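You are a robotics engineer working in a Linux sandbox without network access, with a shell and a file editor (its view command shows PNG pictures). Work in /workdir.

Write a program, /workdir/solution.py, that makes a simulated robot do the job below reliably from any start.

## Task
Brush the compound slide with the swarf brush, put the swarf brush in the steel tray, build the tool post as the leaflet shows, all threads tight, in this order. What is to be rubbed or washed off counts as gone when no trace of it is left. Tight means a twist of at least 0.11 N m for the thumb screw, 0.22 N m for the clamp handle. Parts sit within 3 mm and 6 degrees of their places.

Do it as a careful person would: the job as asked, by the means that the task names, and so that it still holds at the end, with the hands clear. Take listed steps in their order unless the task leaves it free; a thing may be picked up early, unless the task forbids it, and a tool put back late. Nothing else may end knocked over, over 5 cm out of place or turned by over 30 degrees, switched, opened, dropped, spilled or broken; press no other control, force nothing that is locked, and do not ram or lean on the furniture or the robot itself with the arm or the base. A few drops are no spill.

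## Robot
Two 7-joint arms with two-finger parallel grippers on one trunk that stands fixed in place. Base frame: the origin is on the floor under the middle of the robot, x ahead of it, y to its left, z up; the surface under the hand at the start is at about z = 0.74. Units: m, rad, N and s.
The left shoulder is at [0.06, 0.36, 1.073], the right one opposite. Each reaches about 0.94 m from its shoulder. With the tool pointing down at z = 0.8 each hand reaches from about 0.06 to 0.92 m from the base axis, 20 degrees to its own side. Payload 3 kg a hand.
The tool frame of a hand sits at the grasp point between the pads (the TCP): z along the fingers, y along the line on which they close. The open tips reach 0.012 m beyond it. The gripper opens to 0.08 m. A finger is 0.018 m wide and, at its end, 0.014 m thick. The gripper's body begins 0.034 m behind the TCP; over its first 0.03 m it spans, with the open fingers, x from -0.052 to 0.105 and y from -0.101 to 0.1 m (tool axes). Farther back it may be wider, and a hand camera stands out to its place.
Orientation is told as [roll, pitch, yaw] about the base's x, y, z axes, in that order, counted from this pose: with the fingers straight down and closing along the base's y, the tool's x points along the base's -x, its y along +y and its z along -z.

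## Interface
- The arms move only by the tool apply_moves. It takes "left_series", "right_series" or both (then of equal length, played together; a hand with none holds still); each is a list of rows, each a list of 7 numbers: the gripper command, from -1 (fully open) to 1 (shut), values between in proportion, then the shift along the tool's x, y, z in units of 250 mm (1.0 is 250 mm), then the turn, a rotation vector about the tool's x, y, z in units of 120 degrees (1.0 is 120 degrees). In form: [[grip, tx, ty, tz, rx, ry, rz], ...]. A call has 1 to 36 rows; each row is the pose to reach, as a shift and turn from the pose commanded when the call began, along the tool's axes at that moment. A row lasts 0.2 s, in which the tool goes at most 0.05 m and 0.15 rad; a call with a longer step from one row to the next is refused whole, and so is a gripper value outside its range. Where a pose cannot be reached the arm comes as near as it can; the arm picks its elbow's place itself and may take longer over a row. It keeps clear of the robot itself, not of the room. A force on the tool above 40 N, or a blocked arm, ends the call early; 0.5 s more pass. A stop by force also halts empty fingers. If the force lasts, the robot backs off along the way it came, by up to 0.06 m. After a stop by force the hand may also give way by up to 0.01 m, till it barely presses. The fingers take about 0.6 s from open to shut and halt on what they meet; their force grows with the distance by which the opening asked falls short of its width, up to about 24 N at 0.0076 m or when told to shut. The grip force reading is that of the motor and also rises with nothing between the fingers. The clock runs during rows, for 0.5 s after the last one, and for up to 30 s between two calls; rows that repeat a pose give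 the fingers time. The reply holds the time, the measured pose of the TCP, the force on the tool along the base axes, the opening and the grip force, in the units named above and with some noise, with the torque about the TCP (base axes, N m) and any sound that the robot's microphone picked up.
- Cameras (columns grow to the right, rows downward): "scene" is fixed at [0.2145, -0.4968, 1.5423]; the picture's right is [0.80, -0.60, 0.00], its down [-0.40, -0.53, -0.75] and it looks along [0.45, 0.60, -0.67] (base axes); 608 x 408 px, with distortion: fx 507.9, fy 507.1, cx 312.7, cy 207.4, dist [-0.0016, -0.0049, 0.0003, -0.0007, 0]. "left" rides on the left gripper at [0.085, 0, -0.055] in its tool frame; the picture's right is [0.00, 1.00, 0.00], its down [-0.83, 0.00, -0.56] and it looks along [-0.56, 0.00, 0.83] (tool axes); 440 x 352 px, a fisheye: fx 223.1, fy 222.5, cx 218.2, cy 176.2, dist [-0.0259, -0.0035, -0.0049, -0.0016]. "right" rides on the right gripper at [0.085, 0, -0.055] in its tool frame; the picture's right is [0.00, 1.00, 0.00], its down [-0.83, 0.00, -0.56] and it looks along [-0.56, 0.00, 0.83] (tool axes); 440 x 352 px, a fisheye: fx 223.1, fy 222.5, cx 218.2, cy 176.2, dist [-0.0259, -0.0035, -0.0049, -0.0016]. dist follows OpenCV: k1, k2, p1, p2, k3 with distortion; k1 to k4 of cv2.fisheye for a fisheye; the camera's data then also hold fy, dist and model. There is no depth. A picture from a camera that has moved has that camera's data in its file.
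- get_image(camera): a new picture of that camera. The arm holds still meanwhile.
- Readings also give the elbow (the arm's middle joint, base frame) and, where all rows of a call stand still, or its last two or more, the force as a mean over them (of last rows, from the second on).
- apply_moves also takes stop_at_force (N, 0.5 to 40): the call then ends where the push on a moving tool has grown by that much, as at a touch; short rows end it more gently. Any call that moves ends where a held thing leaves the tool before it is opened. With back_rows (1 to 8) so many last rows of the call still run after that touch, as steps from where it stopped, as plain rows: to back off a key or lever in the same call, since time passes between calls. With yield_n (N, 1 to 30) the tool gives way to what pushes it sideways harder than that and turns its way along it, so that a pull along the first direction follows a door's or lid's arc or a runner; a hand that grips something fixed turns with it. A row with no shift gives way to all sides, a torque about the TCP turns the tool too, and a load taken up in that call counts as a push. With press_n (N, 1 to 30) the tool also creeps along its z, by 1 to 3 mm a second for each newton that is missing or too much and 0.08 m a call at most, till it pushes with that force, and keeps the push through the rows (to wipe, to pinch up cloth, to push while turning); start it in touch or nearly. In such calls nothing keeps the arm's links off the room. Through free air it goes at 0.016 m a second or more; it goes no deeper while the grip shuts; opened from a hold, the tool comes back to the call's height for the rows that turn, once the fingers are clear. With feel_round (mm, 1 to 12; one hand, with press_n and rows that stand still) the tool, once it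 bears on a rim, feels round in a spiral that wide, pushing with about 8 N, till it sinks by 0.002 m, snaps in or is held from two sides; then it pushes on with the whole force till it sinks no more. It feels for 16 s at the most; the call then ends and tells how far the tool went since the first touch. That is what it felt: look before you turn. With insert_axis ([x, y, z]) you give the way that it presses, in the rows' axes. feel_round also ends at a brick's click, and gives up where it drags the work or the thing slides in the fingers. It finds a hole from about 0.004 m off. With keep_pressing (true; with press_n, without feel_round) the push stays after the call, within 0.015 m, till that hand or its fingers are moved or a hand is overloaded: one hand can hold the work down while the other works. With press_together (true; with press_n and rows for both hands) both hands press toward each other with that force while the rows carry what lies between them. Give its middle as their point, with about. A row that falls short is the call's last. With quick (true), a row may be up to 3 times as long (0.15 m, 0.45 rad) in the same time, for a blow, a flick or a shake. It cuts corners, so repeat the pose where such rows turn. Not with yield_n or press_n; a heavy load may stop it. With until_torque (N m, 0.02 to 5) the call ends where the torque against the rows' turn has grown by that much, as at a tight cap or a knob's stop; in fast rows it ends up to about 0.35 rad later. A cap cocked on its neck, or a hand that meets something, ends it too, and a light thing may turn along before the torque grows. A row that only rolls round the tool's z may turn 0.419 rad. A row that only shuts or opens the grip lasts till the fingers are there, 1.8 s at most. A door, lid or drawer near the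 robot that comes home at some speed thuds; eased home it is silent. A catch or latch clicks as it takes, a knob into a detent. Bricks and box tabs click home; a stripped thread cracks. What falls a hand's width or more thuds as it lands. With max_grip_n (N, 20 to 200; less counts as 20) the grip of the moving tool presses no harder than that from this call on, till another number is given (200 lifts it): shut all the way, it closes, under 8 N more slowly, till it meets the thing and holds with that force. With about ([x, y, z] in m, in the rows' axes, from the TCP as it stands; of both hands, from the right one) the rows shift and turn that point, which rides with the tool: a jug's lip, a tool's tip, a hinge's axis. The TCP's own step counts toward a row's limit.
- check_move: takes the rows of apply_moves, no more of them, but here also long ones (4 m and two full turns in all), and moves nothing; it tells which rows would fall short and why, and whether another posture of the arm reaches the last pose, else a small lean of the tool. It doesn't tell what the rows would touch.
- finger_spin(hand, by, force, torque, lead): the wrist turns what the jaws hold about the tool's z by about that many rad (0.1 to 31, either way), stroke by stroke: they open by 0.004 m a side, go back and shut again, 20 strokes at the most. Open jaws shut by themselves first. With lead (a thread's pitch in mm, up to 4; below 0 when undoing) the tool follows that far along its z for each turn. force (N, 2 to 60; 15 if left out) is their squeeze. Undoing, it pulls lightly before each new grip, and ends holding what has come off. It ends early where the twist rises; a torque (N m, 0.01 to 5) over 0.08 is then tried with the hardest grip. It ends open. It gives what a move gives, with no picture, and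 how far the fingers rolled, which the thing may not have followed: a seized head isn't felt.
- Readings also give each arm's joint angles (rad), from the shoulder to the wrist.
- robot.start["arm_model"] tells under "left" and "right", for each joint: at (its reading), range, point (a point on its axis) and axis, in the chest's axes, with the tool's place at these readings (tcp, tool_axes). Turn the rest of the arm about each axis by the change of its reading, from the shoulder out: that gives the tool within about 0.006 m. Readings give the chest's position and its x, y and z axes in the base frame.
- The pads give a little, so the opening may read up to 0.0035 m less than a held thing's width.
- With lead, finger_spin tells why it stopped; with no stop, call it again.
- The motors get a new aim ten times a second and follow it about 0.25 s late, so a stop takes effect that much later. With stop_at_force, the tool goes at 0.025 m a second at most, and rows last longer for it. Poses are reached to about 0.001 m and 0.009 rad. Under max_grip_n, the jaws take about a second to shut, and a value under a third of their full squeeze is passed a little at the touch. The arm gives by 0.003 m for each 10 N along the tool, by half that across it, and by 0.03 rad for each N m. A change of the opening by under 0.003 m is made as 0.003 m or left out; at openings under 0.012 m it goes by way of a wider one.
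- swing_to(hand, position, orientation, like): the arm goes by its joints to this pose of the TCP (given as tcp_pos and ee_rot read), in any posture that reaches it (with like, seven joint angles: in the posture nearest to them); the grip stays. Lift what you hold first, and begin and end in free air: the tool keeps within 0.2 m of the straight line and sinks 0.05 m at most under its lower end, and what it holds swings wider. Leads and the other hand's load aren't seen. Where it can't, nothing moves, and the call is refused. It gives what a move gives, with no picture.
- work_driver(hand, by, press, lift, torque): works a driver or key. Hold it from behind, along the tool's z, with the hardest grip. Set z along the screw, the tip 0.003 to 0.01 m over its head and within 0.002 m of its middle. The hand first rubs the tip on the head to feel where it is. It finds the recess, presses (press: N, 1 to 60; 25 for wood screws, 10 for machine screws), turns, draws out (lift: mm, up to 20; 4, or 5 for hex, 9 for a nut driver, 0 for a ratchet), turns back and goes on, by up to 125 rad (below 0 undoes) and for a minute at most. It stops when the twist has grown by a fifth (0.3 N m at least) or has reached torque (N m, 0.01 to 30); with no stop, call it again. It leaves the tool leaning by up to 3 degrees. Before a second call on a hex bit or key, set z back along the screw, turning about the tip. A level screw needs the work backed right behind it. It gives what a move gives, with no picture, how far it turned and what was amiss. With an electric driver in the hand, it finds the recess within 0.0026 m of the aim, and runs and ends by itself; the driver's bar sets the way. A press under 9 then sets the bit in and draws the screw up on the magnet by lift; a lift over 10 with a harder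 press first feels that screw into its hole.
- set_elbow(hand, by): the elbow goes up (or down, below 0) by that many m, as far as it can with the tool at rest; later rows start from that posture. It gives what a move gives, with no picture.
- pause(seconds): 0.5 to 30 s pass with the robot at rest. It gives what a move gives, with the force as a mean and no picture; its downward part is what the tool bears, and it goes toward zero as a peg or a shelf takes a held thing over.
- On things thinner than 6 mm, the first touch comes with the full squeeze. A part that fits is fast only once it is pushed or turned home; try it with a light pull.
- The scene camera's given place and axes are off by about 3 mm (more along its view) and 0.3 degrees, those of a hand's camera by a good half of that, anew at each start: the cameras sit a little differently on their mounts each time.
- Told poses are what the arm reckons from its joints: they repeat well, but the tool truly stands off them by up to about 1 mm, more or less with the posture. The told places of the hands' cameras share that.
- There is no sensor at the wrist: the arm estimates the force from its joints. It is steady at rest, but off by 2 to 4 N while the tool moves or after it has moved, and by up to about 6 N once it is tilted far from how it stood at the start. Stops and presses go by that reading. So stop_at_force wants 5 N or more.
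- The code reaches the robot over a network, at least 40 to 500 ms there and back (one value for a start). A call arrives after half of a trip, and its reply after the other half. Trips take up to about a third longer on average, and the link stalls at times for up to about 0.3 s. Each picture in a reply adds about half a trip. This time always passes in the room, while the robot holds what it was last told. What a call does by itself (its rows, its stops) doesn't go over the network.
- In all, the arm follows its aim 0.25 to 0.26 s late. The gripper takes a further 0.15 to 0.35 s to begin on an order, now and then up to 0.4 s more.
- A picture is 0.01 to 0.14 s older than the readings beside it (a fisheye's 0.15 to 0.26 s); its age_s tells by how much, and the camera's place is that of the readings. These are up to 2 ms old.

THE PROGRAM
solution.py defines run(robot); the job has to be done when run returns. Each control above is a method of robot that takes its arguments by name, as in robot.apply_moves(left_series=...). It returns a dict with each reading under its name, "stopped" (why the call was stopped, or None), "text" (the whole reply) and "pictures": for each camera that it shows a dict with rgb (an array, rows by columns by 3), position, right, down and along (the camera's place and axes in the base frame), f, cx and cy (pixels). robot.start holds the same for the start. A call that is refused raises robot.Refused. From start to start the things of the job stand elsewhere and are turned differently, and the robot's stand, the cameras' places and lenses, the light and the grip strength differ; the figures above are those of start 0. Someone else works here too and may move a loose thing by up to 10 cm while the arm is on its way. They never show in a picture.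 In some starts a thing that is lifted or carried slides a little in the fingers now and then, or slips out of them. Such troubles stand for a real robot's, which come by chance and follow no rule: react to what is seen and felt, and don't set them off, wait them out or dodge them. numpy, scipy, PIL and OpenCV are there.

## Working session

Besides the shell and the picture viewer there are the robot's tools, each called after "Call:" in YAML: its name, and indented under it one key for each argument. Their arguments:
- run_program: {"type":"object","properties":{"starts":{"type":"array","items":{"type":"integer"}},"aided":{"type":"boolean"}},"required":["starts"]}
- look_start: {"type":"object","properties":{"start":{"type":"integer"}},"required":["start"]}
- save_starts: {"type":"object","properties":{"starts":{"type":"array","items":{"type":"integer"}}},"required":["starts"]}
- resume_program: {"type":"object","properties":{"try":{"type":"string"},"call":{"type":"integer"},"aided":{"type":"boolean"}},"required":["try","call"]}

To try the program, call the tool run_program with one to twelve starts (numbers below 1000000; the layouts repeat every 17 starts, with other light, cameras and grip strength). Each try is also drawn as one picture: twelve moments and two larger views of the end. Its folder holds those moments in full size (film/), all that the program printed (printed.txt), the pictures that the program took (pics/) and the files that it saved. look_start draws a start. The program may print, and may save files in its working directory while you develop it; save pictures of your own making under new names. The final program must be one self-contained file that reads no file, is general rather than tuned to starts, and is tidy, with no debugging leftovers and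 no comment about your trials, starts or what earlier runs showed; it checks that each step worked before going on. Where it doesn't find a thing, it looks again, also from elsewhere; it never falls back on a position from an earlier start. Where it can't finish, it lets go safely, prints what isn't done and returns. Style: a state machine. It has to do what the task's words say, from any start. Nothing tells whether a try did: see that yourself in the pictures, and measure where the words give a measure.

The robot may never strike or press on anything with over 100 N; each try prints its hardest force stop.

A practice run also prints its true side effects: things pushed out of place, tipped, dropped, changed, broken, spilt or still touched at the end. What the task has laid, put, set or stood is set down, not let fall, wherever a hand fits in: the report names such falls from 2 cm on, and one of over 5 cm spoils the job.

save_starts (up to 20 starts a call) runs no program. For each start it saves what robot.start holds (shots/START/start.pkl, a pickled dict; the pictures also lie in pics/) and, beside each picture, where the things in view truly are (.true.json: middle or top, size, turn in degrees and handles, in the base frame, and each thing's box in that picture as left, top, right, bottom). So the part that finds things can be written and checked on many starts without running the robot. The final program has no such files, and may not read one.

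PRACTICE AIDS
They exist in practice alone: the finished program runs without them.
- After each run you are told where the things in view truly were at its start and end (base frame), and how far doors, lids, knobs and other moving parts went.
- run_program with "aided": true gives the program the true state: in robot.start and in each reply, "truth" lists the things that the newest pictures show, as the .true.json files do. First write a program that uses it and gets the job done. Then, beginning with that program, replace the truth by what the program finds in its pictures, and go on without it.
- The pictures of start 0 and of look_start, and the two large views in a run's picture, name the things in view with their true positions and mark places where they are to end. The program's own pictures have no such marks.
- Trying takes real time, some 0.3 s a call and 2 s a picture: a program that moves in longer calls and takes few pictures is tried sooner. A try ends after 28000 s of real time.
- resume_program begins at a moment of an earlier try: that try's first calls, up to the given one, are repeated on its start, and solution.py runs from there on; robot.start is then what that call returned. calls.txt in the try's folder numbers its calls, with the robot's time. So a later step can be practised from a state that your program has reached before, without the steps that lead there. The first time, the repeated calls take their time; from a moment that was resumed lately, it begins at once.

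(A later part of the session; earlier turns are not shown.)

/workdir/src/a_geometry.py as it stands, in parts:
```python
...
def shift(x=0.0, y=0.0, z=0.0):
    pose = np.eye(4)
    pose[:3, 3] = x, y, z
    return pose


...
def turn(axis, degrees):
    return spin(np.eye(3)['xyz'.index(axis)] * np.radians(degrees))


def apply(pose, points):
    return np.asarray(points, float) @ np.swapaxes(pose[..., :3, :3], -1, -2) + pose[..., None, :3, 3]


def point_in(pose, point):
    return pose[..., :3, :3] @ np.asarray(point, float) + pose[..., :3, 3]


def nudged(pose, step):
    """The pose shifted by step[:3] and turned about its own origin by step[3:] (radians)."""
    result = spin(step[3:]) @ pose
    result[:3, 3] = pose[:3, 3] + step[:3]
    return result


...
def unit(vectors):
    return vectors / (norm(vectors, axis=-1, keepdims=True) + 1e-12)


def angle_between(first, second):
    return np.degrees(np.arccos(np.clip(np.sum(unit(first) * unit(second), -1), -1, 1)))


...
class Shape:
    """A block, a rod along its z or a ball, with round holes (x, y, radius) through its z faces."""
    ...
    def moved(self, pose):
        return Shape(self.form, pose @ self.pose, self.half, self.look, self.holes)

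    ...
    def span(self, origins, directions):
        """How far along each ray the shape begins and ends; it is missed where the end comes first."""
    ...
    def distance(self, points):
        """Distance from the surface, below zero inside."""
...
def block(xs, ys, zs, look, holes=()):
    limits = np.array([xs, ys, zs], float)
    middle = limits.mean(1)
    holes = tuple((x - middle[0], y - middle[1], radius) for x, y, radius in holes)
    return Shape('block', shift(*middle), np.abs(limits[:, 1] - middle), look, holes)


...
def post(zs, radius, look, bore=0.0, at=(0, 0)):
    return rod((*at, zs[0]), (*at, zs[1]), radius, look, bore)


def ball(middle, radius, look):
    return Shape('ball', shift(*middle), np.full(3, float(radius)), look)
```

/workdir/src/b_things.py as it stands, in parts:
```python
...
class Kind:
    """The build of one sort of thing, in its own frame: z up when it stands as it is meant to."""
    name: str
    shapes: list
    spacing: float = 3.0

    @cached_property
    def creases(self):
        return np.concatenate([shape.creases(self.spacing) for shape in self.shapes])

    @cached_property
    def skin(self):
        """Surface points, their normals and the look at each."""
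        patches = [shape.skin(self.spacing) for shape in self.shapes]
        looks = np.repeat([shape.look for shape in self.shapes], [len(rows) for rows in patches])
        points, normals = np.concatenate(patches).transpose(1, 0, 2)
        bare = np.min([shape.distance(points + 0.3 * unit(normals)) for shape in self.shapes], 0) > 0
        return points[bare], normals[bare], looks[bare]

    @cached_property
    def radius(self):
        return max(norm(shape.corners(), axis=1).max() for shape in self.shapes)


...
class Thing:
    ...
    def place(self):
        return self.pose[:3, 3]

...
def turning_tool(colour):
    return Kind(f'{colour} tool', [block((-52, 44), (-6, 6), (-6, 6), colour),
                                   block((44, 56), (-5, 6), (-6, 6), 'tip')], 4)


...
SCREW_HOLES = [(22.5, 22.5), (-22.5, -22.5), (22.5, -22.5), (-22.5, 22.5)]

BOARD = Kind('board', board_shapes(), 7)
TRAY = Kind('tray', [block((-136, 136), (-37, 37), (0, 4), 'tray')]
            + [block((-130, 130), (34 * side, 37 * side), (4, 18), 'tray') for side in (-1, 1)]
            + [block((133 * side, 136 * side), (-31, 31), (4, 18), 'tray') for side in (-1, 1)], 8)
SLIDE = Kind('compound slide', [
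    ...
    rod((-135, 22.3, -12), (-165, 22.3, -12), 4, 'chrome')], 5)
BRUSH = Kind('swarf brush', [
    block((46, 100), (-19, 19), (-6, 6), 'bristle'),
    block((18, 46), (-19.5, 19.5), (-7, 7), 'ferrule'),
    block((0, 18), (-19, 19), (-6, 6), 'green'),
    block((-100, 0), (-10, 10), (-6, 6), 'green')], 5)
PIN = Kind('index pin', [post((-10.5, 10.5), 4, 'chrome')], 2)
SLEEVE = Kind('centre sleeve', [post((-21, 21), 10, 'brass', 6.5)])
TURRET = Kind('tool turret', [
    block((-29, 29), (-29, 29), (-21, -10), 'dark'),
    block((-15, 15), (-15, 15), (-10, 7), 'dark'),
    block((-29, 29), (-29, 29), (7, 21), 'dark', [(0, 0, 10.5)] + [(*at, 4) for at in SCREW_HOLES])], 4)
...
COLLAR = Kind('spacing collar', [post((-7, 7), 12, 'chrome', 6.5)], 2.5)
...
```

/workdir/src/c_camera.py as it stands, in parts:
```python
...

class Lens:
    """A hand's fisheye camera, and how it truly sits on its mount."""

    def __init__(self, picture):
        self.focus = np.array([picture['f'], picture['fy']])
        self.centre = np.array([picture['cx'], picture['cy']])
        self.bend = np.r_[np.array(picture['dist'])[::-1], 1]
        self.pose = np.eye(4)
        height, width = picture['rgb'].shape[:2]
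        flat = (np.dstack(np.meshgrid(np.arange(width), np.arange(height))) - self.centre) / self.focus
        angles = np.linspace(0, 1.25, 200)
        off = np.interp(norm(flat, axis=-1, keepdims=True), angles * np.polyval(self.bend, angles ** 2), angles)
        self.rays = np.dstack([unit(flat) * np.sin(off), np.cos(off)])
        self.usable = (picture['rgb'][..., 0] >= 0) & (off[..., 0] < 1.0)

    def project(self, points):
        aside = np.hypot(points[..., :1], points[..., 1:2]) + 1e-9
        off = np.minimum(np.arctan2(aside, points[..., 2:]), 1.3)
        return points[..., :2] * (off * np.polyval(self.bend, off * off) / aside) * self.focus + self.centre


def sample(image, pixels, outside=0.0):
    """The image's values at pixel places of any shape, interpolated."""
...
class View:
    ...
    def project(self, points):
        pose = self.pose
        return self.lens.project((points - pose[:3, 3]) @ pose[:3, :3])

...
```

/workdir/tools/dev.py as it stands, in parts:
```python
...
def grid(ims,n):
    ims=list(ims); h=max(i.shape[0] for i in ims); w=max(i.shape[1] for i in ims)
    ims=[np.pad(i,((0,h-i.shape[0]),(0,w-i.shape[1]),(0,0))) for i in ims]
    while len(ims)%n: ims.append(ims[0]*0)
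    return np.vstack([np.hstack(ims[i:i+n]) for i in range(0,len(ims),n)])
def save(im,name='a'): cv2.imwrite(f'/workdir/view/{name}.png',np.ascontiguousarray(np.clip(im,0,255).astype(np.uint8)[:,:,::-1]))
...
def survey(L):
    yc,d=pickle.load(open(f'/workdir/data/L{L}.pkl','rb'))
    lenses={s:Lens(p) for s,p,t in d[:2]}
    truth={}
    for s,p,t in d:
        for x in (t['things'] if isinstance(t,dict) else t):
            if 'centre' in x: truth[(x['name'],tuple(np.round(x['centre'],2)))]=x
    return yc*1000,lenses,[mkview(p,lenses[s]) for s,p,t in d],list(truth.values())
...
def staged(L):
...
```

```bash
cd /workdir
python3 - <<'EOF'
s=open('src/b_things.py').read()
s=s.replace("BOARD = Kind(","TABLE = Kind('table', [block((-200, 400), (-800, 800), (-50, -15), 'table')], 50)\nLEAFLET = Kind('leaflet', [block((0, 2), (-210, 210), (0, 297), 'paper').moved(turn('y', 30))], 12)\nBOARD = Kind(")
open('src/b_things.py','w').write(s)
s=open('src/c_camera.py').read()
s+='''
    def draw(self, things):
        """Per pixel: how far off the nearest of the things is, and the number of its shape."""
        shapes = [shape for thing in [self.hand, *things] for shape in thing.shapes()]
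        depth = np.full(self.lens.usable.shape, np.inf)
        numbers = np.full(depth.shape, -1)
        pose = self.pose
        rays = self.lens.rays @ pose[:3, :3].T
        for number, shape in enumerate(shapes):
            toward, size = shape.pose[:3, 3] - pose[:3, 3], shape.half @ shape.half
            close = np.nonzero(rays @ toward > (np.sqrt(toward @ toward - size) if toward @ toward > size else -np.inf))
            near, far = shape.span(pose[:3, 3], rays[close])
            hit = (near < far) & (near > 0) & (near < depth[close])
            close = close[0][hit], close[1][hit]
            depth[close], numbers[close] = near[hit], number
        return depth, np.array([shape.look for shape in shapes] + ['unknown'])[numbers]
'''
open('src/c_camera.py','w').write(s)
EOF
cat > /tmp/t4.py <<'EOF'
exec(open('/workdir/tools/dev.py').read())
import collections
S=collections.defaultdict(list); R=collections.defaultdict(list)
for L in (2,3,4,5,8,9,10,12,14,16):
    yc,lenses,views,truth,board,slide,oth=staged(L)
    things=[board,slide,Thing(TABLE,board.pose)]+oth
    for x in truth:
        K={'index pin':PIN,'centre sleeve':SLEEVE,'tool turret':TURRET,'spacing collar':COLLAR}.get(x['name'])
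        if K and x['tilt']==0:
            K=Kind(K.name,[Shape(s.form,s.pose,s.half,K.name,s.holes) for s in K.shapes])
            things.append(Thing(K,shift(*np.array(x['centre'])*1000)@turn('z',x['yaw'])))
    for v in views:
        t=time.time(); depth,looks=v.draw(things); dt=time.time()-t
        near=(depth<300)&v.lens.usable
        lg=np.log(v.rgb+10); ref=np.median(lg[(looks=='board')&near],0); f=lg-ref
        f=np.dstack([f.mean(2),f[...,2]-f[...,0],f[...,1]-(f[...,0]+f[...,2])/2])
        for k in np.unique(looks):
            m=ndimage.binary_erosion((looks==k)&near,iterations=1); S[k].append(f[m][::3])
            if k in('board','table') and m.sum()>500:
                w=m.astype(np.float32)
                for it in range(2):
                    mu=cv2.GaussianBlur(f*w[...,None],(0,0),12)/(cv2.GaussianBlur(w,(0,0),12)+1e-6)[...,None]; d=f-mu; sg=1.5*np.median(np.abs(d[m]),0); w=(m&(np.abs(d/sg).max(2)<3)).astype(np.float32)
                R[k].append(sg)
print(dt)
for k,x in S.items():
    x=np.concatenate(x)
    if len(x): print(f'{k:16s}',len(x),*np.percentile(x,[3,16,50,84,97],axis=0).T)
for k,x in R.items(): print(k,*np.percentile(x,[3,50,97],axis=0).T*10)
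EOF
time python3 /tmp/t4.py
```

```text
0.05414247512817383
blue             11220 [-0.98 -0.71 -0.35 -0.17 -0.09] [0.62 0.85 1.07 1.22 1.34] [-0.19 -0.18 -0.16 -0.15 -0.13]
board            1306282 [-0.42 -0.16  0.    0.12  0.21] [-0.05 -0.03  0.    0.03  0.06] [-0.02 -0.01 -0.    0.01  0.01]
bristle          27151 [-1.81 -1.5  -1.16 -0.74 -0.09] [-0.04  0.04  0.17  0.24  0.3 ] [-0.08 -0.06 -0.04 -0.01  0.  ]
chrome           30570 [-0.8  -0.47 -0.14  0.3   0.47] [0.02 0.15 0.31 0.39 0.44] [-0.12 -0.09 -0.07 -0.05 -0.02]
dark             21142 [-1.54 -1.29 -0.97 -0.55 -0.37] [-0.22 -0.07  0.09  0.33  0.39] [-0.1  -0.08 -0.05 -0.01  0.01]
ferrule          12968 [-1.21 -0.73 -0.57 -0.31 -0.13] [-0.37 -0.18 -0.11 -0.01  0.04] [-0.    0.01  0.04  0.06  0.09]
fixture          94692 [-1.5  -0.81 -0.46 -0.19 -0.08] [-0.53 -0.29 -0.22 -0.05  0.07] [-0.08 -0.06 -0.02  0.    0.04]
green            33711 [-1.34 -0.78 -0.6  -0.39  0.02] [-0.    0.13  0.42  0.48  0.51] [0.03 0.16 0.37 0.48 0.54]
hand             789162 [-1.28 -0.6  -0.08  0.12  0.27] [0.01 0.18 0.31 0.42 0.46] [-0.14 -0.1  -0.08 -0.06  0.06]
red              18617 [-1.17 -0.98 -0.44 -0.24 -0.16] [-0.85 -0.68 -0.46 -0.32 -0.21] [-0.52 -0.48 -0.4  -0.34 -0.23]
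slide            145703 [-0.69 -0.32 -0.01  0.29  0.42] [0.1  0.36 0.39 0.41 0.43] [-0.08 -0.07 -0.06 -0.05 -0.02]
table            967969 [-0.77 -0.62 -0.46 -0.34 -0.03] [-0.03  0.03  0.09  0.16  0.34] [-0.08 -0.08 -0.07 -0.06 -0.05]
tip              3123 [-0.84 -0.7  -0.43  0.04  0.34] [-0.48 -0.31 -0.05  0.2   0.32] [-0.11 -0.04  0.01  0.1   0.14]
tool turret      58655 [-1.94 -1.26 -0.73 -0.25 -0.06] [-0.06  0.08  0.3   0.34  0.36] [-0.11 -0.08 -0.07 -0.04 -0.01]
tray             102761 [-0.94 -0.72 -0.47 -0.3  -0.18] [0.1  0.37 0.41 0.43 0.45] [-0.07 -0.06 -0.05 -0.04 -0.01]
brass            5259 [-0.96 -0.73 -0.51 -0.22  0.39] [-0.57 -0.49 -0.41 -0.14  0.19] [-0.03  0.02  0.11  0.14  0.16]
centre sleeve    8529 [-1.96 -1.17 -0.76 -0.4   0.02] [-0.96 -0.86 -0.64 -0.32 -0.11] [0.02 0.08 0.15 0.23 0.26]
spacing collar   4541 [-1.04 -0.63 -0.07  0.32  0.46] [-0.06  0.02  0.3   0.39  0.45] [-0.09 -0.08 -0.07 -0.03  0.  ]
index pin        1178 [-0.59 -0.4  -0.19  0.17  0.42] [-0.1  -0.06  0.06  0.33  0.4 ] [-0.09 -0.07 -0.03  0.    0.01]
board [0.47 0.54 0.64] [0.18 0.22 0.26] [0.04 0.05 0.07]
table [0.3  0.57 2.45] [0.15 0.24 0.65] [0.04 0.05 0.09]
real	0m24.883s
user	0m43.625s
sys	0m0.143s
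```

```bash
cd /workdir; python3 - <<'EOF'
s=open('src/c_camera.py').read()
a=s.index("    def draw(self")
s=s[:a]+'''    def expect(self, things):
        """Take note of what the known things should look like here, so that anything else stands out."""
        self.depth = np.where(self.lens.usable, np.inf, 0).astype(np.float32)
        looks = np.full(self.depth.shape, len(LOOKS))
        eye, rays = self.eye, self.lens.rays @ self.pose[:3, :3].T
        for shape in (shape for thing in [self.hand, *things] for shape in thing.shapes()):
            toward = shape.pose[:3, 3] - eye
            beside = toward @ toward - shape.half @ shape.half
            close = np.nonzero(rays @ toward > (np.sqrt(beside) if beside > 0 else -np.inf))
            near, far = shape.span(eye, rays[close])
            hit = (near < far) & (near > 0) & (near < self.depth[close])
            close = close[0][hit], close[1][hit]
            self.depth[close], looks[close] = near[hit], list(LOOKS).index(shape.look)
        colours = np.log(self.rgb + 10) @ COLOUR_AXES
        means, spreads = np.array([*LOOKS.values(), LOOKS['hand']], np.float32)[looks].transpose(2, 0, 1, 3)
        wood = np.isin(looks, [list(LOOKS).index(look) for look in ('board', 'table')])
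        reference = (looks == list(LOOKS).index('board')) & (self.depth < 450)
        reference = reference if reference.sum() > 3000 else wood if wood.any() else self.lens.usable
        self.colours = colours - np.median((colours - means)[reference], 0)
        for look in ('board', 'table'):
            here = looks == list(LOOKS).index(look)
            off = self.colours - means
            plain = (here & (norm(off / spreads, axis=2) < 3.5)).astype(np.float32)
            local = cv2.blur(off * plain[..., None], (25, 25)) / (cv2.blur(plain, (25, 25))[..., None] + 0.03)
            means[here] += local[here]
            spreads[here] *= np.float32([0.8, 0.9 if look == 'board' else 0.55, 0.9])
        self.expected = likelihood(self.colours, means, spreads)[0]
        self.telling = (ndimage.maximum_filter(looks, 4) == ndimage.minimum_filter(looks, 4)) & (looks < len(LOOKS))
        self.evidences = {}

    def evidence(self, look):
        """Per pixel, from -1 to 1: does it show this look rather than what was expected?"""
        if look not in self.evidences:
            likely, misfit = likelihood(self.colours, *np.float32(LOOKS[look]))
            value = np.clip(np.minimum((likely - self.expected) / 2.5, 2 - misfit / 6), -1, 1)
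            self.evidences[look] = np.where(self.telling, value, 0.4 * value).astype(np.float32)
        return self.evidences[look]

    def testify(self, points, looks):
        """The evidence for these looks at these points (a look per column), and whether they are in sight."""
        pixels = self.project(points)
        in_sight = sample(self.depth, pixels) > norm(points - self.eye, axis=-1) - 6
        values = np.zeros(in_sight.shape, np.float32)
        for look in np.unique(looks):
            values[..., looks == look] = sample(self.evidence(look), pixels[..., looks == look, :])
        return values * in_sight, in_sight
'''
s=s.replace('''class Lens:''','''# Log brightness, blue over red and green over both, all as against the board: mean and spread.
COLOUR_AXES = np.float32([[1 / 3, -1, -0.5], [1 / 3, 0, 1], [1 / 3, 1, -0.5]])
LOOKS = {
    'board': ((0.0, 0.0, 0.0), (0.2, 0.04, 0.012)),
    'table': ((-0.46, 0.09, -0.07), (0.17, 0.08, 0.014)),
    'fixture': ((-0.55, -0.17, -0.025), (0.4, 0.13, 0.03)),
    'hand': ((-0.3, 0.3, -0.07), (0.6, 0.2, 0.05)),
    'paper': ((0.25, 0.38, -0.06), (0.3, 0.08, 0.03)),
    'tray': ((-0.5, 0.4, -0.05), (0.3, 0.07, 0.02)),
    'slide': ((-0.05, 0.39, -0.06), (0.4, 0.06, 0.02)),
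    'chrome': ((0.0, 0.25, -0.06), (0.4, 0.16, 0.035)),
    'dark': ((-0.9, 0.22, -0.05), (0.45, 0.14, 0.035)),
    'brass': ((-0.55, -0.5, 0.12), (0.5, 0.25, 0.07)),
    'bristle': ((-1.2, 0.15, -0.04), (0.35, 0.12, 0.03)),
    'ferrule': ((-0.55, -0.11, 0.04), (0.25, 0.12, 0.03)),
    'green': ((-0.6, 0.4, 0.36), (0.3, 0.14, 0.14)),
    'red': ((-0.55, -0.5, -0.38), (0.35, 0.2, 0.1)),
    'blue': ((-0.45, 0.95, -0.16), (0.35, 0.25, 0.04)),
    'tip': ((-0.35, -0.05, 0.02), (0.45, 0.25, 0.07)),
}


def likelihood(colours, means, spreads):
    """Log likelihood of the colours under a long-tailed law, and their squared misfit."""
    misfit = ((colours - means) / spreads) ** 2 @ np.ones(3, np.float32)
    return -np.log(spreads) @ np.ones(3, np.float32) - 3.5 * np.log1p(misfit / 4), misfit


class Lens:''')
s=s.replace("self.depth = np.where(self.lens.usable, np.inf, 0)","self.depth = np.where(self.lens.usable, 1e4, 0)")
s=s.replace("self.usable = (picture['rgb'][..., 0] >= 0) & (off[..., 0] < 1.0)","self.usable = off[..., 0] < 0.98")
open('src/c_camera.py','w').write(s)

s=open('src/b_things.py').read()
s=s.replace('''    name: str
    shapes: list
    spacing: float = 3.0
''','''    name: str
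    shapes: list
    spacing: float = 3.0
    rests: tuple = (0,)
    leans: tuple = ()
    repeat: float = 360
''').replace('''as it is meant to."""''','''as it is meant to.

    It rests on a flat top at the tilts in rests, and may be met at those in leans; a tilt is about y, or a
    pair about y and x. It looks the same again after a turn of repeat about z, which is 0 for round things.
    """''')
a=s.index("PIN = Kind")
s=s[:a]+'''PIN = Kind('index pin', [post((-10.5, 10.5), 4, 'chrome')], 2, (0, 90), (45,), 0)
SLEEVE = Kind('centre sleeve', [post((-21, 21), 10, 'brass', 6.5)], 3, (0, 90), (25, 65), 0)
TURRET = Kind('tool turret', [
    block((-29, 29), (-29, 29), (7, 21), 'dark', [(0, 0, 10.5)] + [(*at, 4) for at in SCREW_HOLES]),
    block((-15, 15), (-15, 15), (-10, 7), 'dark'),
    block((-29, 29), (-29, 29), (-21, -10), 'dark', [(0, 0, 10.5)] + [(x * 19, y * 19, 4.2) for x in (-1, 1) for y in (-1, 1)])],
    4, (0,), (15,), 90)
RED_TOOL, BLUE_TOOL = turning_tool('red'), turning_tool('blue')
SCREW = Kind('thumb screw', [post((-6, 6), 9, 'chrome'), post((-36, -6), 3.5, 'dark')],
             2.5, (0, 79.6, 180), (50, 65, 95, 110), 0)
WASHER = Kind('thrust washer', [post((-2, 2), 13, 'brass', 6.5)], 2.5, (0,), (25, 50), 0)
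COLLAR = Kind('spacing collar', [post((-7, 7), 12, 'chrome', 6.5)], 2.5, (0, 90), (22, 45, 68), 0)
HANDLE = Kind('clamp handle', [
    post((-18, 18), 13.5, 'dark'),
    rod((12, 0, 11), (62, 0, 24), 4, 'chrome'),
    ball((70, 0, 26), 9.5, 'dark')], 3, (), (5, 40, (0, 90), (0, -90)))
'''
s=s.replace('''BRUSH = Kind('swarf brush', [
    block((46, 100), (-19, 19), (-6, 6), 'bristle'),
    block((18, 46), (-19.5, 19.5), (-7, 7), 'ferrule'),
    block((0, 18), (-19, 19), (-6, 6), 'green'),
    block((-100, 0), (-10, 10), (-6, 6), 'green')], 5)''','''BRUSH = Kind('swarf brush', [
    block((-100, 0), (-10, 10), (-6, 6), 'green'),
    block((0, 18), (-19, 19), (-6, 6), 'green'),
    block((18, 46), (-19.5, 19.5), (-7, 7), 'ferrule'),
    block((46, 100), (-19, 19), (-6, 6), 'bristle')], 5)''')
s=s.replace("for side in (-1, 1)], 8)","for side in (-1, 1)], 8, repeat=180)")
open('src/b_things.py','w').write(s)
EOF
cat > src/f_find.py <<'EOF'


# ---------------------------------------------------------------- finding things

class Terrain:
    """The height of the things' tops over each square millimetre round a middle point."""
    HALF = np.array([350, 700])

    def __init__(self, middle, things):
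        self.corner = np.round(middle[:2]) - self.HALF
        self.top = np.zeros(2 * self.HALF, np.float32)
        self.widened = {0: self.top}
        for shape in (shape for thing in things for shape in thing.shapes()):
            corners = shape.corners()[:, :2] - self.corner
            low, high = (np.clip(c, 0, 2 * self.HALF).astype(int) for c in (corners.min(0), corners.max(0) + 1))
            top = self.top[low[0]:high[0], low[1]:high[1]]
            if shape.form == 'block' and min(shape.half[:2]) > 100 and shape.pose[2, 2] > 0.9999:
                outline = cv2.convexHull(np.int32(np.round(corners - low)[:, ::-1]))
                np.maximum(top, cv2.fillConvexPoly(top * 0, outline, shape.pose[2, 3] + shape.half[2]), out=top)
            elif top.size:
                starts = np.dstack([*np.mgrid[low[0]:high[0], low[1]:high[1]], np.full(top.shape, 2000.0)])
                near, far = shape.span(starts + (*self.corner, 0), -UP)
                np.maximum(top, np.where(near < far, 2000 - near, 0), out=top)

    def height(self, points, margin=0):
        """The highest top within the margin of each point."""
        if margin not in self.widened:
            disc = norm(np.mgrid[-margin:margin + 1, -margin:margin + 1], axis=0) <= margin + 0.3
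            self.widened[margin] = cv2.dilate(self.top, disc.astype(np.uint8))
        cells = np.clip(points[..., :2] - self.corner + 0.5, 0, 2 * self.HALF - 1).astype(int)
        return self.widened[margin][cells[..., 0], cells[..., 1]]

    def settled(self, kind, poses):
        """The poses moved straight up or down until the thing touches."""
        points = apply(poses, kind.skin[0][thinned(len(kind.skin[0]), 250)])
        poses = poses.copy()
        poses[:, 2, 3] += (self.height(points) - points[..., 2]).max(1)
        return poses


def thinned(count, most):
    return np.random.default_rng(0).permutation(count)[:most]


def nearest_views(views, point, count):
    """The views that show a point best."""
    def worth(view):
        toward = point - view.eye
        return (sample(view.depth, view.project(point)) > norm(toward) - 30) * (unit(toward) @ view.pose[:3, 2]) / norm(toward)
    return sorted(views, key=worth, reverse=True)[:count]


def support(kind, poses, views, most=400):
    """For each pose: the area in mm2 that speaks for it less that against it, and the area in sight."""
    chosen = thinned(len(kind.skin[0]), most)
    points, normals, looks = (column[chosen] for column in kind.skin)
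    points = apply(poses, points)
    normals = normals @ np.swapaxes(poses[:, :3, :3], 1, 2) * len(kind.skin[0]) / len(chosen)
    weights = np.array([norm(view.eye - points[0, 0]) ** -2 for view in views])
    gained, shown = 0, 0
    for view, weight in zip(views, weights / weights.sum()):
        areas = weight * np.maximum(np.sum(normals * unit(view.eye - points), 2), 0)
        values, in_sight = view.testify(points, looks)
        gained, shown = gained + (areas * values).sum(1), shown + (areas * in_sight).sum(1)
    return gained, shown


class Spots:
    """Places just over the table top where several views agree on a look that was not expected."""

    def __init__(self, views, terrain, board):
        xs, ys = np.mgrid[-196:200:2.0, -500:500:2.0]
        self.floor = apply(board.pose, np.dstack([xs, ys, 0 * xs]))
        self.floor[..., 2] = terrain.height(self.floor)
        self.layers = []
        for height in (4, 11, 22):
            points, sights = self.floor + height * UP, []
            for view in views:
                close = np.nonzero(norm(points - view.eye, axis=2) < 330)
                pixels, reach = view.project(points[close]), norm(points[close] - view.eye, axis=1)
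                sights.append((view, close, pixels, (sample(view.depth, pixels) > reach - 6) * (200 / reach) ** 2))
            self.layers.append(sights)

    def best(self, look, size, count):
        maps = []
        for sights in self.layers:
            gained, weight = np.zeros((2, *self.floor.shape[:2]), np.float32)
            for view, close, pixels, weights in sights:
                gained[close] += weights * sample(view.evidence(look), pixels)
                weight[close] += weights
            maps.append(ndimage.gaussian_filter(gained / (weight + 0.3), size / 2))
        merit = np.max(maps, 0)
        peaks = np.argwhere((merit == ndimage.maximum_filter(merit, 5 + int(size))) & (merit > np.median(merit) + 0.25))
        return [self.floor[tuple(peak)] for peak in sorted(peaks, key=lambda peak: -merit[tuple(peak)])[:count]]


def tilted(tilt):
    about_y, about_x = tilt if isinstance(tilt, tuple) else (tilt, 0)
    return turn('y', about_y) @ turn('x', about_x)


def orientations(kind):
    """All the ways that a thing may lie, about 15 degrees apart."""
    poses = []
    for tilt in (*kind.rests, *kind.leans):
        upright = tilt in (0, 180)
        headings = np.arange(0, (kind.repeat or 1) if upright else 360, 10 if kind.radius > 45 else 15)
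        poses += [turn('z', angle) @ tilted(tilt) for angle in headings]
    return np.array(poses)


def climb(kind, pose, views, terrain, stride):
    """A pose near this one that the views speak for more."""
    moves = np.array(list(itertools.product((-1, 0, 1), repeat=3)), float)
    for step in (stride, stride, stride / 2, stride / 2, stride / 4):
        poses = np.array([nudged(pose, np.array([x, y, 0, 0, 0, 1.5 * a / kind.radius]) * step) for x, y, a in moves])
        poses = terrain.settled(kind, poses) if terrain else poses
        pose = poses[np.argmax(support(kind, poses, views, 200)[0])]
    return pose


def guesses(kind, spot, views, terrain):
    """The few most likely poses of a thing whose main look shows at this spot."""
    points, _, looks = kind.skin
    middle = points[looks == kind.shapes[0].look].mean(0) if kind.radius > 90 else np.zeros(3)
    stride = 1.2 * kind.spacing
    turned = orientations(kind) @ shift(*-middle)
    reach = range(-1, 2) if len(turned) > 60 else range(-2, 3)
    poses = np.array([shift(*spot + (stride * x, stride * y, 0)) @ turned for x in reach for y in reach])
    poses = terrain.settled(kind, poses.reshape(-1, 4, 4))
    poses = poses[np.argsort(-support(kind, poses, views, 80)[0])]
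    chosen = []
    while len(poses) and len(chosen) < 3:
        chosen.append(climb(kind, poses[0], views, terrain, stride / 1.5))
        axis = 2 if kind.repeat == 0 else 0
        poses = poses[angle_between(poses[:, :3, axis], poses[0, :3, axis]) > 28]
    return chosen


def level_out(thing, terrain):
    """Put a thing that nearly rests flat on what is under it exactly so; tell whether it does."""
    kind, axis = thing.kind, thing.pose[:3, 2]
    tilt = angle_between(axis, UP)
    tilts = [*kind.rests, *(180 - rest for rest in kind.rests if kind in REVERSIBLE)]
    for rest in tilts:
        if abs(tilt - rest) < min(250 / kind.radius, 15) and (kind is not SCREW or abs(tilt - rest) < 6):
            pose = nudged(thing.pose, np.r_[0, 0, 0, unit(np.cross(UP, axis)) * np.radians(rest - tilt)])
            points = apply(pose, np.concatenate([kind.creases[:, 0], kind.skin[0]]))
            lowest = points[:, 2].min()
            floors = terrain.height(points[points[:, 2] < lowest + 0.7])
            floor = floors[np.argmin(np.abs(floors - lowest))]
            if abs(floor - lowest) < 3 and np.mean(np.abs(floors - floor) < 1) > 0.3:
                thing.pose = shift(z=floor - lowest) @ pose
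                return True
    return False


def refine(thing, views, scene, terrain, reaches=(5, 3, 2)):
    """Fit a loose thing to the views; returns how well the edges and the colours bear it out."""
    outlined = fit({thing: FREE * (1, 1, 0.3, 0.6, 0.6, 1)}, views, scene, reaches)
    if level_out(thing, terrain):
        outlined = fit({thing: LEVEL}, views, scene, (3, 2))
    gained, shown = support(thing.kind, thing.pose[None], views)
    return outlined, gained[0], gained[0] / (shown[0] + 1)


def overlap(first, second):
    points = apply(first.pose, first.kind.skin[0])
    return min(shape.distance(points).min() for shape in second.shapes()) < -2.5


def search(wanted, views, scene, board, log=lambda *a: None):
    """Find things of the wanted kinds, as many of each as it is listed, among what the scene doesn't explain."""
    for view in views:
        view.expect(scene)
    terrain = Terrain(board.place, scene)
    spots, offers = Spots(views, terrain, board), []
    for kind in dict.fromkeys(wanted):
        main = kind.shapes[0]
        count = wanted.count(kind) + (7 if main.look == 'chrome' else 2)
        for spot in spots.best(main.look, 0.45 * main.half[0], count):
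            best_views = nearest_views(views, spot + 10 * UP, 5)
            poses = np.array(guesses(kind, spot, best_views[:4], terrain))
            gained = support(kind, poses, best_views)[0]
            for pose in poses[gained > max(0.6 * gained.max(), 0)]:
                thing = Thing(kind, pose)
                outlined, gained, share = refine(thing, best_views, scene, terrain)
                log(thing, outlined, gained, share)
                if outlined > 0.3 and share > 0.05:
                    offers.append((gained * outlined, thing))
    found, missing = [], list(wanted)
    for _, thing in sorted(offers, key=lambda offer: -offer[0]):
        if thing.kind in missing and not any(overlap(thing, other) or overlap(other, thing) for other in found):
            found.append(thing)
            missing.remove(thing.kind)
    return found
EOF
cat >> src/b_things.py <<'EOF'
REVERSIBLE = (PIN, SLEEVE, WASHER, COLLAR)
EOF
cat > /tmp/t5.py <<'EOF'
exec(open('/workdir/tools/dev.py').read())
L=int(sys.argv[1])
yc,lenses,views,truth,board,slide,oth=staged(L)
scene=[board,Thing(TABLE,board.pose)]
t=time.time()
for v in views: v.expect(scene)
print(time.time()-t)
def ev(v,ls): return np.dstack([v.evidence(l) for l in ls])*127+127
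save(grid([x for v in (views[1],views[3],views[9]) for x in (v.raw,ev(v,['chrome']*3),ev(v,['dark']*3),ev(v,['brass','slide','tray']))],4))
EOF
python3 /tmp/t5.py 4
```

```text
0.8084912300109863
```

View /workdir/view/a.png

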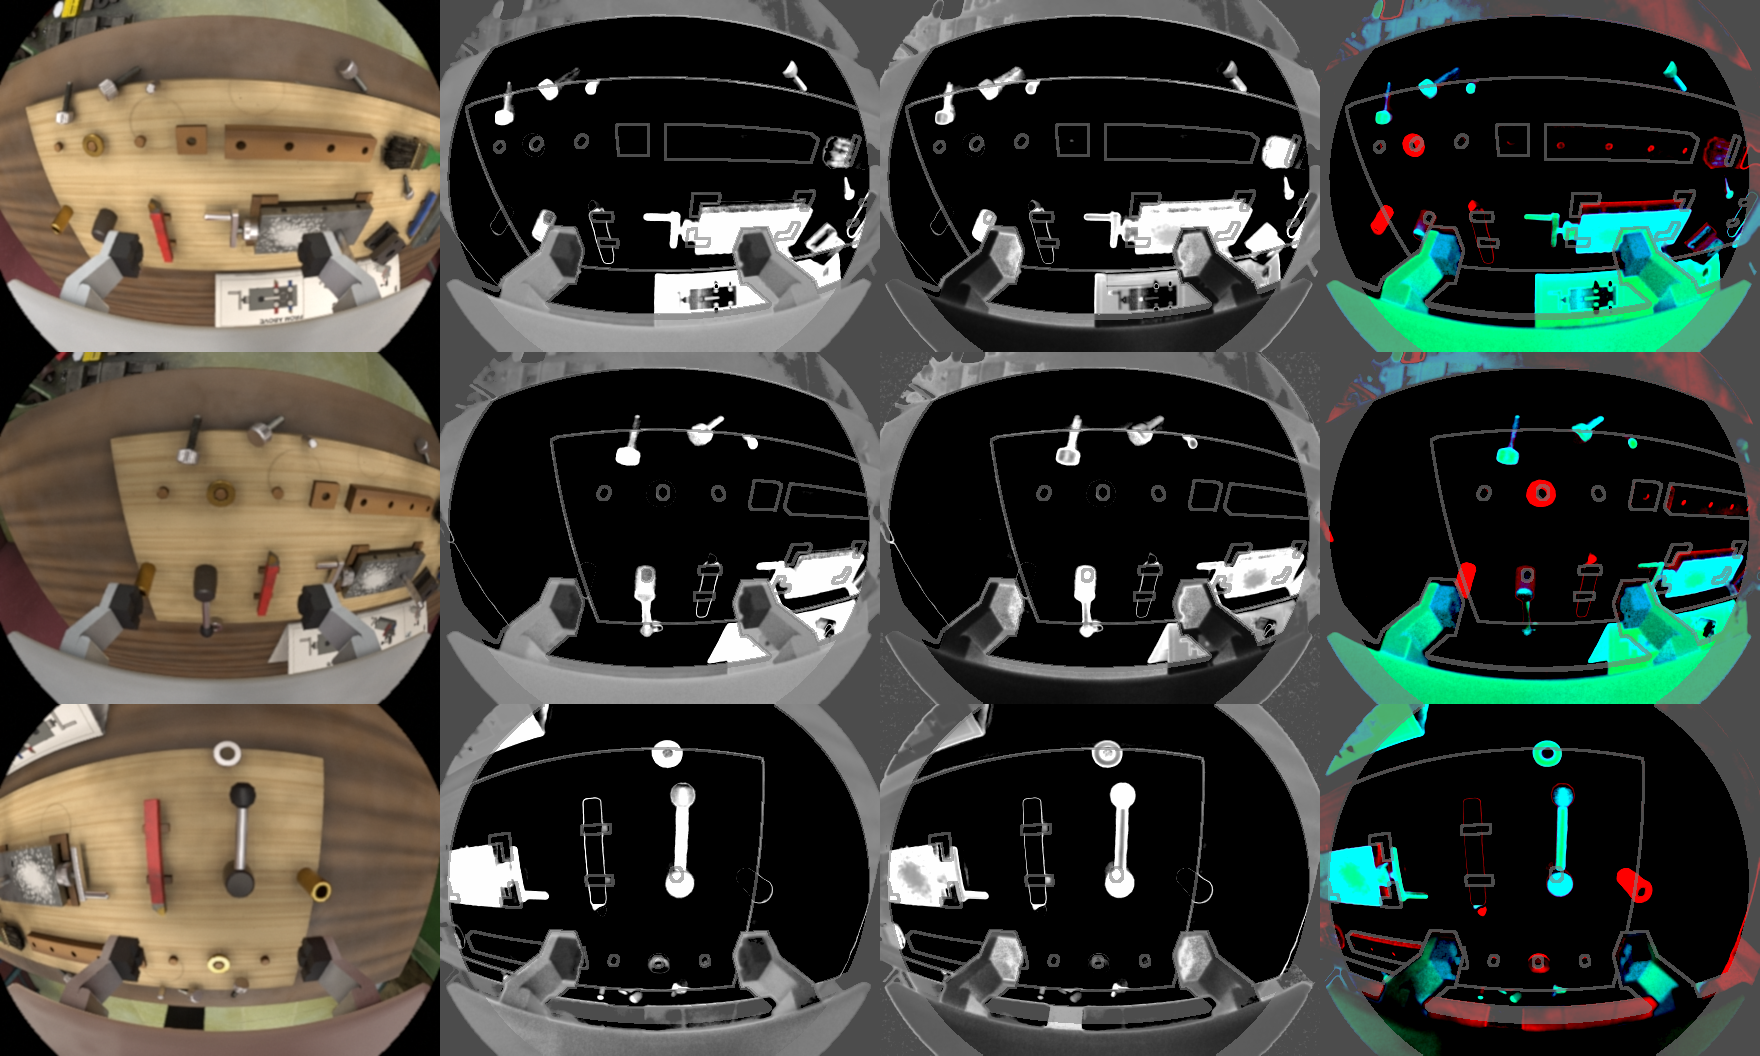

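```bash
cd /workdir; sed -i 's|2 - misfit / 6), -1, 1)|1.3 - misfit / 7), -1, 1)|' src/c_camera.py
cat >> tools/dev.py <<'EOF'
NAMES={'steel tray':'tray','blue turning tool':'blue tool','red turning tool':'red tool'}
MID={'thumb screw':(0,0,-15),'compound slide':(-60,0,22.3),'tray':(0,0,9),'swarf brush':(-30,0,0),'blue tool':(3,0,0),'red tool':(3,0,0),'clamp handle':(33,0,9)}
def compare(t,truth):
    c=point_in(t.pose,MID.get(t.kind.name,(0,0,0))); best=None
    for x in truth:
        if NAMES.get(x['name'],x['name'])==t.kind.name and 'centre' in x:
            e=c-np.array(x['centre'])*1000
            if best is None or norm(e)<norm(best[0]): best=(e,angle_between(t.pose[:3,2],UP)-x['tilt'],x)
    return best
EOF
cat > /tmp/t6.py <<'EOF'
exec(open('/workdir/tools/dev.py').read())
import collections
E=collections.defaultdict(list); out={}
for L in map(int,sys.argv[1].split(',')) if len(sys.argv)>1 else range(17):
    yc,lenses,views,truth,board,slide,oth=staged(L)
    scene=[board,Thing(TABLE,board.pose)]; t=time.time(); rec={}
    def log(t,*a):
        rec[t]=a
        if len(sys.argv)>2: print(t.kind.name,t.place.round(),angle_between(t.pose[:3,2],UP).round(),np.array(a))
    big=search([TRAY,SLIDE,BRUSH,RED_TOOL,BLUE_TOOL,TURRET,HANDLE],views,scene,board,log); t1=time.time()
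    small=search([SLEEVE,WASHER,COLLAR,PIN]+[SCREW]*4,views,scene+big,board,log)
    msg=f'L{L} {t1-t:.1f}+{time.time()-t1:.1f}s n={len(big)}+{len(small)}'
    for th in big+small:
        b=compare(th,truth)
        if b is None: continue
        e,dt,x=b
        if th.kind in REVERSIBLE: dt=min(abs(dt),abs(180-2*x['tilt']-dt))
        E[th.kind.name].append([*e,dt,*rec[th]])
        if norm(e)>3 or abs(dt)>7: msg+=f' | {th.kind.name} {e.round(1)} {dt:.0f} (true tilt {x["tilt"]}) {np.array(rec[th])}'
    print(msg); out[L]=[(th.kind.name,th.pose) for th in big+small]
pickle.dump(out,open('/tmp/found.pkl','wb'))
for k,e in E.items(): e=np.array(e); print(f'{k:15s}',len(e),'med',np.median(e[:,:4],0),'mad',1.48*np.median(abs(e-np.median(e,0)),0)[:4],'min',e[:,4:].min(0),'med',np.median(e[:,4:],0))
EOF
time python3 /tmp/t6.py
```

```text
L0 4.9+6.7s n=5+8 | compound slide [ 0.4 -9.7  0.3] 0 (true tilt 0) [   0.41 6269.52    0.64] | clamp handle [-109.8  336.5  -12.5] 91 (true tilt 4) [  0.35 633.43   0.37] | red tool [-242.7  672.4  -22.4] 3 (true tilt 0) [ 0.6  20.47  0.26] | blue tool [-243.7  240.4  -22.4] 3 (true tilt 0) [ 0.6  20.47  0.26] | spacing collar [266.1 200.8 -10.1] 90 (true tilt 0) [  0.44 336.44   0.82] | thumb screw [168.  -81.2  -5.1] -21 (true tilt 80) [  0.38 329.74   0.76] | thumb screw [49.3 33.  -7.4] -32 (true tilt 80) [  0.38 323.67   0.75] | thumb screw [ 52.7 -41.8  -7.5] -30 (true tilt 80) [  0.38 318.66   0.74] | thumb screw [ 48.   75.4 -13.5] -23 (true tilt 80) [  0.41 249.3    0.56] | index pin [286.5 243.  -17.6] 88 (true tilt 0) [  0.51 163.69   0.97]
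L1 5.0+6.9s n=4+8 | clamp handle [-101.8  361.3  -14.4] 83 (true tilt 4) [  0.37 678.66   0.39] | spacing collar [294.4 -10.1  -8.7] 62 (true tilt 0) [  0.52 324.36   0.93] | thumb screw [234.2 111.3  -6.7] -29 (true tilt 80) [  0.49 281.8    0.66] | thumb screw [344.8 120.9  -8.8] 30 (true tilt 50) [  0.39 291.64   0.68] | thumb screw [345.  121.9  -8.8] 30 (true tilt 50) [  0.39 290.49   0.68] | thumb screw [246.4 149.8  -8.4] -35 (true tilt 80) [  0.4  270.58   0.75] | index pin [ 88.5 128.7 -21. ] 90 (true tilt 0) [  0.48 158.53   0.94]
L2 4.7+6.2s n=3+8 | clamp handle [-111.9  377.6  -11.8] 89 (true tilt 4) [  0.41 965.63   0.56] | spacing collar [336.3 131.5  -7.9] 57 (true tilt 0) [  0.38 334.76   0.94] | thumb screw [238.4  86.  -11.9] 8 (true tilt 80) [  0.34 250.85   0.8 ] | index pin [ 345.8 -128.5    0.1] 0 (true tilt 90) [  0.45 164.06   0.96]
L3 4.3+6.2s n=3+8 | spacing collar [94.5 32.6 -8.4] 63 (true tilt 0) [  0.45 294.05   0.95] | thumb screw [-10.7  12.9   0.2] -0 (true tilt 80) [  0.43 246.47   0.58] | index pin [242.2 101.6  -3.5] 47 (true tilt 0) [ 0.45 89.27  0.64]
L4 4.2+6.2s n=4+8 | clamp handle [-115.8  384.4  -10. ] 87 (true tilt 4) [  0.42 691.84   0.4 ] | spacing collar [ 51.1 250.1 -10.1] 90 (true tilt 0) [  0.44 329.4    0.83] | thumb screw [ 207.8 -116.1   -5.9] -26 (true tilt 80) [  0.41 284.09   0.68] | thumb screw [222.3 -78.  -10.9] -23 (true tilt 80) [  0.44 268.49   0.77] | thumb screw [ 207.1 -191.2   -7.2] -31 (true tilt 80) [  0.36 293.92   0.69] | index pin [318.3 255.6 -21. ] 90 (true tilt 0) [  0.56 157.18   0.93]
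L5 4.2+6.1s n=4+8 | clamp handle [-110.8  340.5  -13.1] 92 (true tilt 4) [  0.39 635.53   0.37] | thrust washer [ 0.1  0.2 -0.5] 7 (true tilt 0) [  0.8  219.2    0.56] | spacing collar [233.2  96.   -6.4] 61 (true tilt 0) [  0.44 278.91   0.76] | thumb screw [243.2 199.  -12.6] 6 (true tilt 80) [  0.42 230.81   0.68] | index pin [103.1  -1.8 -21.1] 90 (true tilt 0) [  0.49 160.31   0.95]
L6 4.2+6.1s n=3+8 | compound slide [11.7  8.2  0.3] 0 (true tilt 0) [   0.45 6588.61    0.68] | clamp handle [-107.8  352.2  -11. ] 84 (true tilt 4) [  0.36 520.79   0.3 ] | spacing collar [ 337.7 -110.2    5.6] 52 (true tilt 90) [  0.33 395.89   0.99] | thumb screw [234.1 115.2  -6. ] -22 (true tilt 80) [  0.52 254.76   0.85] | thumb screw [223.9 222.9 -12.5] 7 (true tilt 80) [  0.48 263.72   0.58] | thumb screw [220.5 138.   -6.6] -37 (true tilt 80) [  0.35 320.08   0.75] | index pin [ 41.6 119.7 -21.1] 90 (true tilt 0) [  0.49 160.49   0.95] | thumb screw [81.3 30.5 19. ] 31 (true tilt 80) [  0.34 187.9    0.43]
L7 4.2+6.0s n=6+8 | clamp handle [-185.   430.6    6. ] -2 (true tilt 91) [  0.39 471.45   0.3 ] | red tool [-239.1  674.   -22. ] 0 (true tilt 0) [ 0.66 21.31  0.29] | blue tool [-240.1  242.   -22. ] 0 (true tilt 0) [ 0.66 21.31  0.29] | spacing collar [328.1 334.6 -10. ] 66 (true tilt 0) [  0.32 358.43   0.94] | thumb screw [116.9 140.  -14.7] -0 (true tilt 80) [  0.53 213.89   0.89] | index pin [ 95.4  -7.7 -21. ] 90 (true tilt 0) [  0.57 142.69   0.92]
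L8 4.3+6.6s n=5+8 | compound slide [ 0.6 -9.9  0.3] 0 (true tilt 0) [   0.44 6250.17    0.64] | clamp handle [-105.9  351.   -12.1] 85 (true tilt 4) [  0.38 532.95   0.31] | red tool [-240.6  677.4  -22. ] 0 (true tilt 0) [ 0.65 13.09  0.33] | blue tool [-241.6  245.4  -22. ] 0 (true tilt 0) [ 0.65 13.09  0.33] | spacing collar [324.   75.1  -7.8] 62 (true tilt 0) [  0.52 343.19   0.96] | thumb screw [117.5 217.1  -2.5] -14 (true tilt 80) [  0.4  277.75   0.68] | index pin [-124.8  146.5    2.7] 49 (true tilt 0) [ 0.61 85.48  0.56]
L9 4.6+8.1s n=6+8 | compound slide [3.9 1.2 3.6] 2 (true tilt 0) [   0.48 5980.69    0.61] | clamp handle [-110.6  342.1  -13.9] 85 (true tilt 4) [  0.42 600.61   0.35] | red tool [-240.7  672.5  -22.1] 0 (true tilt 0) [ 0.6  19.59  0.32] | blue tool [-241.7  240.5  -22.1] 0 (true tilt 0) [ 0.6  19.59  0.32] | spacing collar [157.5 266.3   0.4] 31 (true tilt 44) [  0.48 322.28   0.87] | thumb screw [  74.8 -194.6   -8.4] -39 (true tilt 80) [  0.4  302.51   0.7 ] | thumb screw [244.3  39.1  -5.1] -3 (true tilt 80) [  0.31 329.96   0.73] | thumb screw [  90.6 -101.    -7.5] -34 (true tilt 80) [  0.34 299.88   0.75] | thumb screw [ 96.7 -26.4  -8.4] -26 (true tilt 80) [  0.33 296.44   0.82] | index pin [ 75.8 322.  -12.7] 42 (true tilt 0) [  0.53 150.52   0.97]
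L10 4.6+6.8s n=5+8 | compound slide [6.1 1.2 0.3] 0 (true tilt 0) [   0.45 5717.13    0.58] | clamp handle [-111.1  383.9  -11.3] 89 (true tilt 4) [  0.39 505.67   0.29] | red tool [-245.3  674.2  -22.3] 2 (true tilt 0) [ 0.56 17.03  0.34] | blue tool [-246.3  242.2  -22.3] 2 (true tilt 0) [ 0.56 17.03  0.34] | spacing collar [328.3 249.2 -10.4] 32 (true tilt 0) [  0.41 297.79   0.87] | thumb screw [197.2  98.  -12.5] -27 (true tilt 80) [  0.33 267.83   0.62] | thumb screw [206.6  19.9  -6.8] -33 (true tilt 80) [  0.35 207.73   0.52] | index pin [312.1 104.2 -21.1] 90 (true tilt 0) [  0.44 119.67   0.7 ]
L11 4.4+7.0s n=3+8 | clamp handle [-169.9  448.6    9.6] 6 (true tilt 92) [  0.32 587.96   0.33] | spacing collar [368.6  93.2   5.4] 67 (true tilt 180) [  0.48 347.94   0.93] | thumb screw [ 81.3 164.1  -6.4] -37 (true tilt 80) [  0.31 280.65   0.77] | index pin [331.2 -55.4 -21.1] 90 (true tilt 0) [  0.51 162.67   0.98] | thumb screw [ 77.6 142.2  -5.8] -28 (true tilt 80) [  0.36 205.58   0.53]
L12 4.8+7.0s n=3+8 | compound slide [4.2 0.9 0.3] 0 (true tilt 0) [   0.46 6023.68    0.62] | clamp handle [-164.1  338.7  -13.9] 91 (true tilt 4) [  0.46 705.18   0.41] | spacing collar [351.   34.1   5.8] 63 (true tilt 0) [  0.41 331.06   0.94] | centre sleeve [4.2 0.9 6.8] 17 (true tilt 0) [  0.48 204.57   0.36] | thumb screw [321.2  76.6  -0.1] -56 (true tilt 111) [  0.33 288.22   0.65] | thumb screw [247.1 211.8 -12.7] 6 (true tilt 80) [  0.39 228.52   0.81] | index pin [252.3 183.  -21.1] 90 (true tilt 0) [  0.49 166.99   0.99] | thumb screw [344.5  12.6  -0.7] -68 (true tilt 111) [  0.36 203.05   0.7 ]
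L13 4.7+7.1s n=5+8 | compound slide [ 5.3 -0.3  0.3] 0 (true tilt 0) [   0.46 5691.81    0.58] | clamp handle [ 34.6 295.    9.8] -0 (true tilt 95) [  0.4  546.84   0.32] | red tool [-248.4  678.5  -22.1] 1 (true tilt 0) [0.45 7.41 0.34] | blue tool [-249.4  246.5  -22.1] 1 (true tilt 0) [0.45 7.41 0.34] | spacing collar [ 50.8 412.4 -12. ] 74 (true tilt 0) [  0.4  362.59   0.98] | index pin [307.5 -44.9 -21.1] 90 (true tilt 0) [  0.54 163.19   0.97]
L14 4.9+7.4s n=4+8 | clamp handle [-100.3  373.8  -11.2] 96 (true tilt 4) [  0.45 545.92   0.33] | spacing collar [274.2 357.9   2. ] 28 (true tilt 90) [  0.41 334.05   0.95] | index pin [ 313.7 -323.   -21. ] 90 (true tilt 0) [  0.48 144.42   0.86]
L15 5.3+8.3s n=5+8 | compound slide [5.6 1.  0.3] 0 (true tilt 0) [   0.44 5911.38    0.6 ] | red tool [-248.5  674.4  -22.2] 1 (true tilt 0) [ 0.61 16.49  0.34] | blue tool [-249.5  242.4  -22.2] 1 (true tilt 0) [ 0.61 16.49  0.34] | spacing collar [217.7 389.9   8.3] 68 (true tilt 180) [  0.52 316.02   0.89] | thumb screw [100.7 -39.4 -14.8] -0 (true tilt 80) [  0.44 281.16   0.6 ] | thumb screw [  78.1 -188.    -7.9] -37 (true tilt 80) [  0.32 310.66   0.71] | thumb screw [ 108.3 -107.6  -14.8] -0 (true tilt 80) [  0.38 240.24   0.8 ] | index pin [302.2 224.8 -21. ] 90 (true tilt 0) [  0.46 160.05   0.95]
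L16 5.2+7.6s n=3+8 | tool turret [-3.7 -0.2  4.1] 10 (true tilt 0) [   0.45 3038.7     0.72] | spacing collar [260.2 246.6   9.4] 62 (true tilt 180) [  0.53 332.83   0.96] | index pin [  82.2 -128.   -21.1] 90 (true tilt 0) [  0.45 149.07   0.98]
tray            17 med [-0.18 -0.46 -0.01  0.01] mad [0.84 0.87 0.01 0.  ] min [    0.59 10637.8      0.62] med [    0.73 11294.24     0.66]
compound slide  17 med [0.76 0.86 0.3  0.01] mad [1.49 0.45 0.02 0.01] min [   0.41 5691.81    0.58] med [   0.67 6785.42    0.69]
clamp handle    14 med [-110.66  356.74  -11.56   86.01] mad [ 7.36 28.38  2.3   5.71] min [  0.32 471.45   0.29] med [  0.39 594.28   0.34]
red tool        7 med [-242.71  674.24  -22.1     0.5 ] mad [3.87 2.65 0.16 0.74] min [0.45 7.41 0.26] med [ 0.6  17.03  0.33]
blue tool       7 med [-243.71  242.24  -22.1     0.5 ] mad [3.87 2.65 0.16 0.74] min [0.45 7.41 0.26] med [ 0.6  17.03  0.33]
centre sleeve   17 med [ 0.29 -0.24  0.    0.  ] mad [0.56 0.64 0.01 0.  ] min [  0.48 204.57   0.36] med [  0.73 339.97   0.65]
thrust washer   17 med [-0.25 -0.1  -0.86  3.67] mad [0.52 0.41 0.23 1.04] min [  0.73 207.44   0.52] med [  0.8  231.4    0.59]
spacing collar  17 med [274.16 200.8   -7.81  62.41] mad [ 83.59 186.02   3.88   7.59] min [  0.32 278.91   0.76] med [  0.44 332.83   0.94]
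thumb screw     68 med [ 0.92  0.29 -0.14 -0.4 ] mad [10.02 10.11  0.81  0.27] min [  0.31 118.11   0.26] med [  0.55 248.99   0.58]
index pin       17 med [252.32 104.24 -21.03  90.  ] mad [116.79 178.43   0.08   0.  ] min [ 0.44 85.48  0.56] med [  0.49 158.53   0.95]
tool turret     9 med [-0.23 -0.24  0.    0.  ] mad [0.85 0.64 0.02 0.  ] min [   0.45 2769.6     0.65] med [   0.75 2978.82    0.69]
real	3m21.528s
user	3m53.495s
sys	0m1.163s
```

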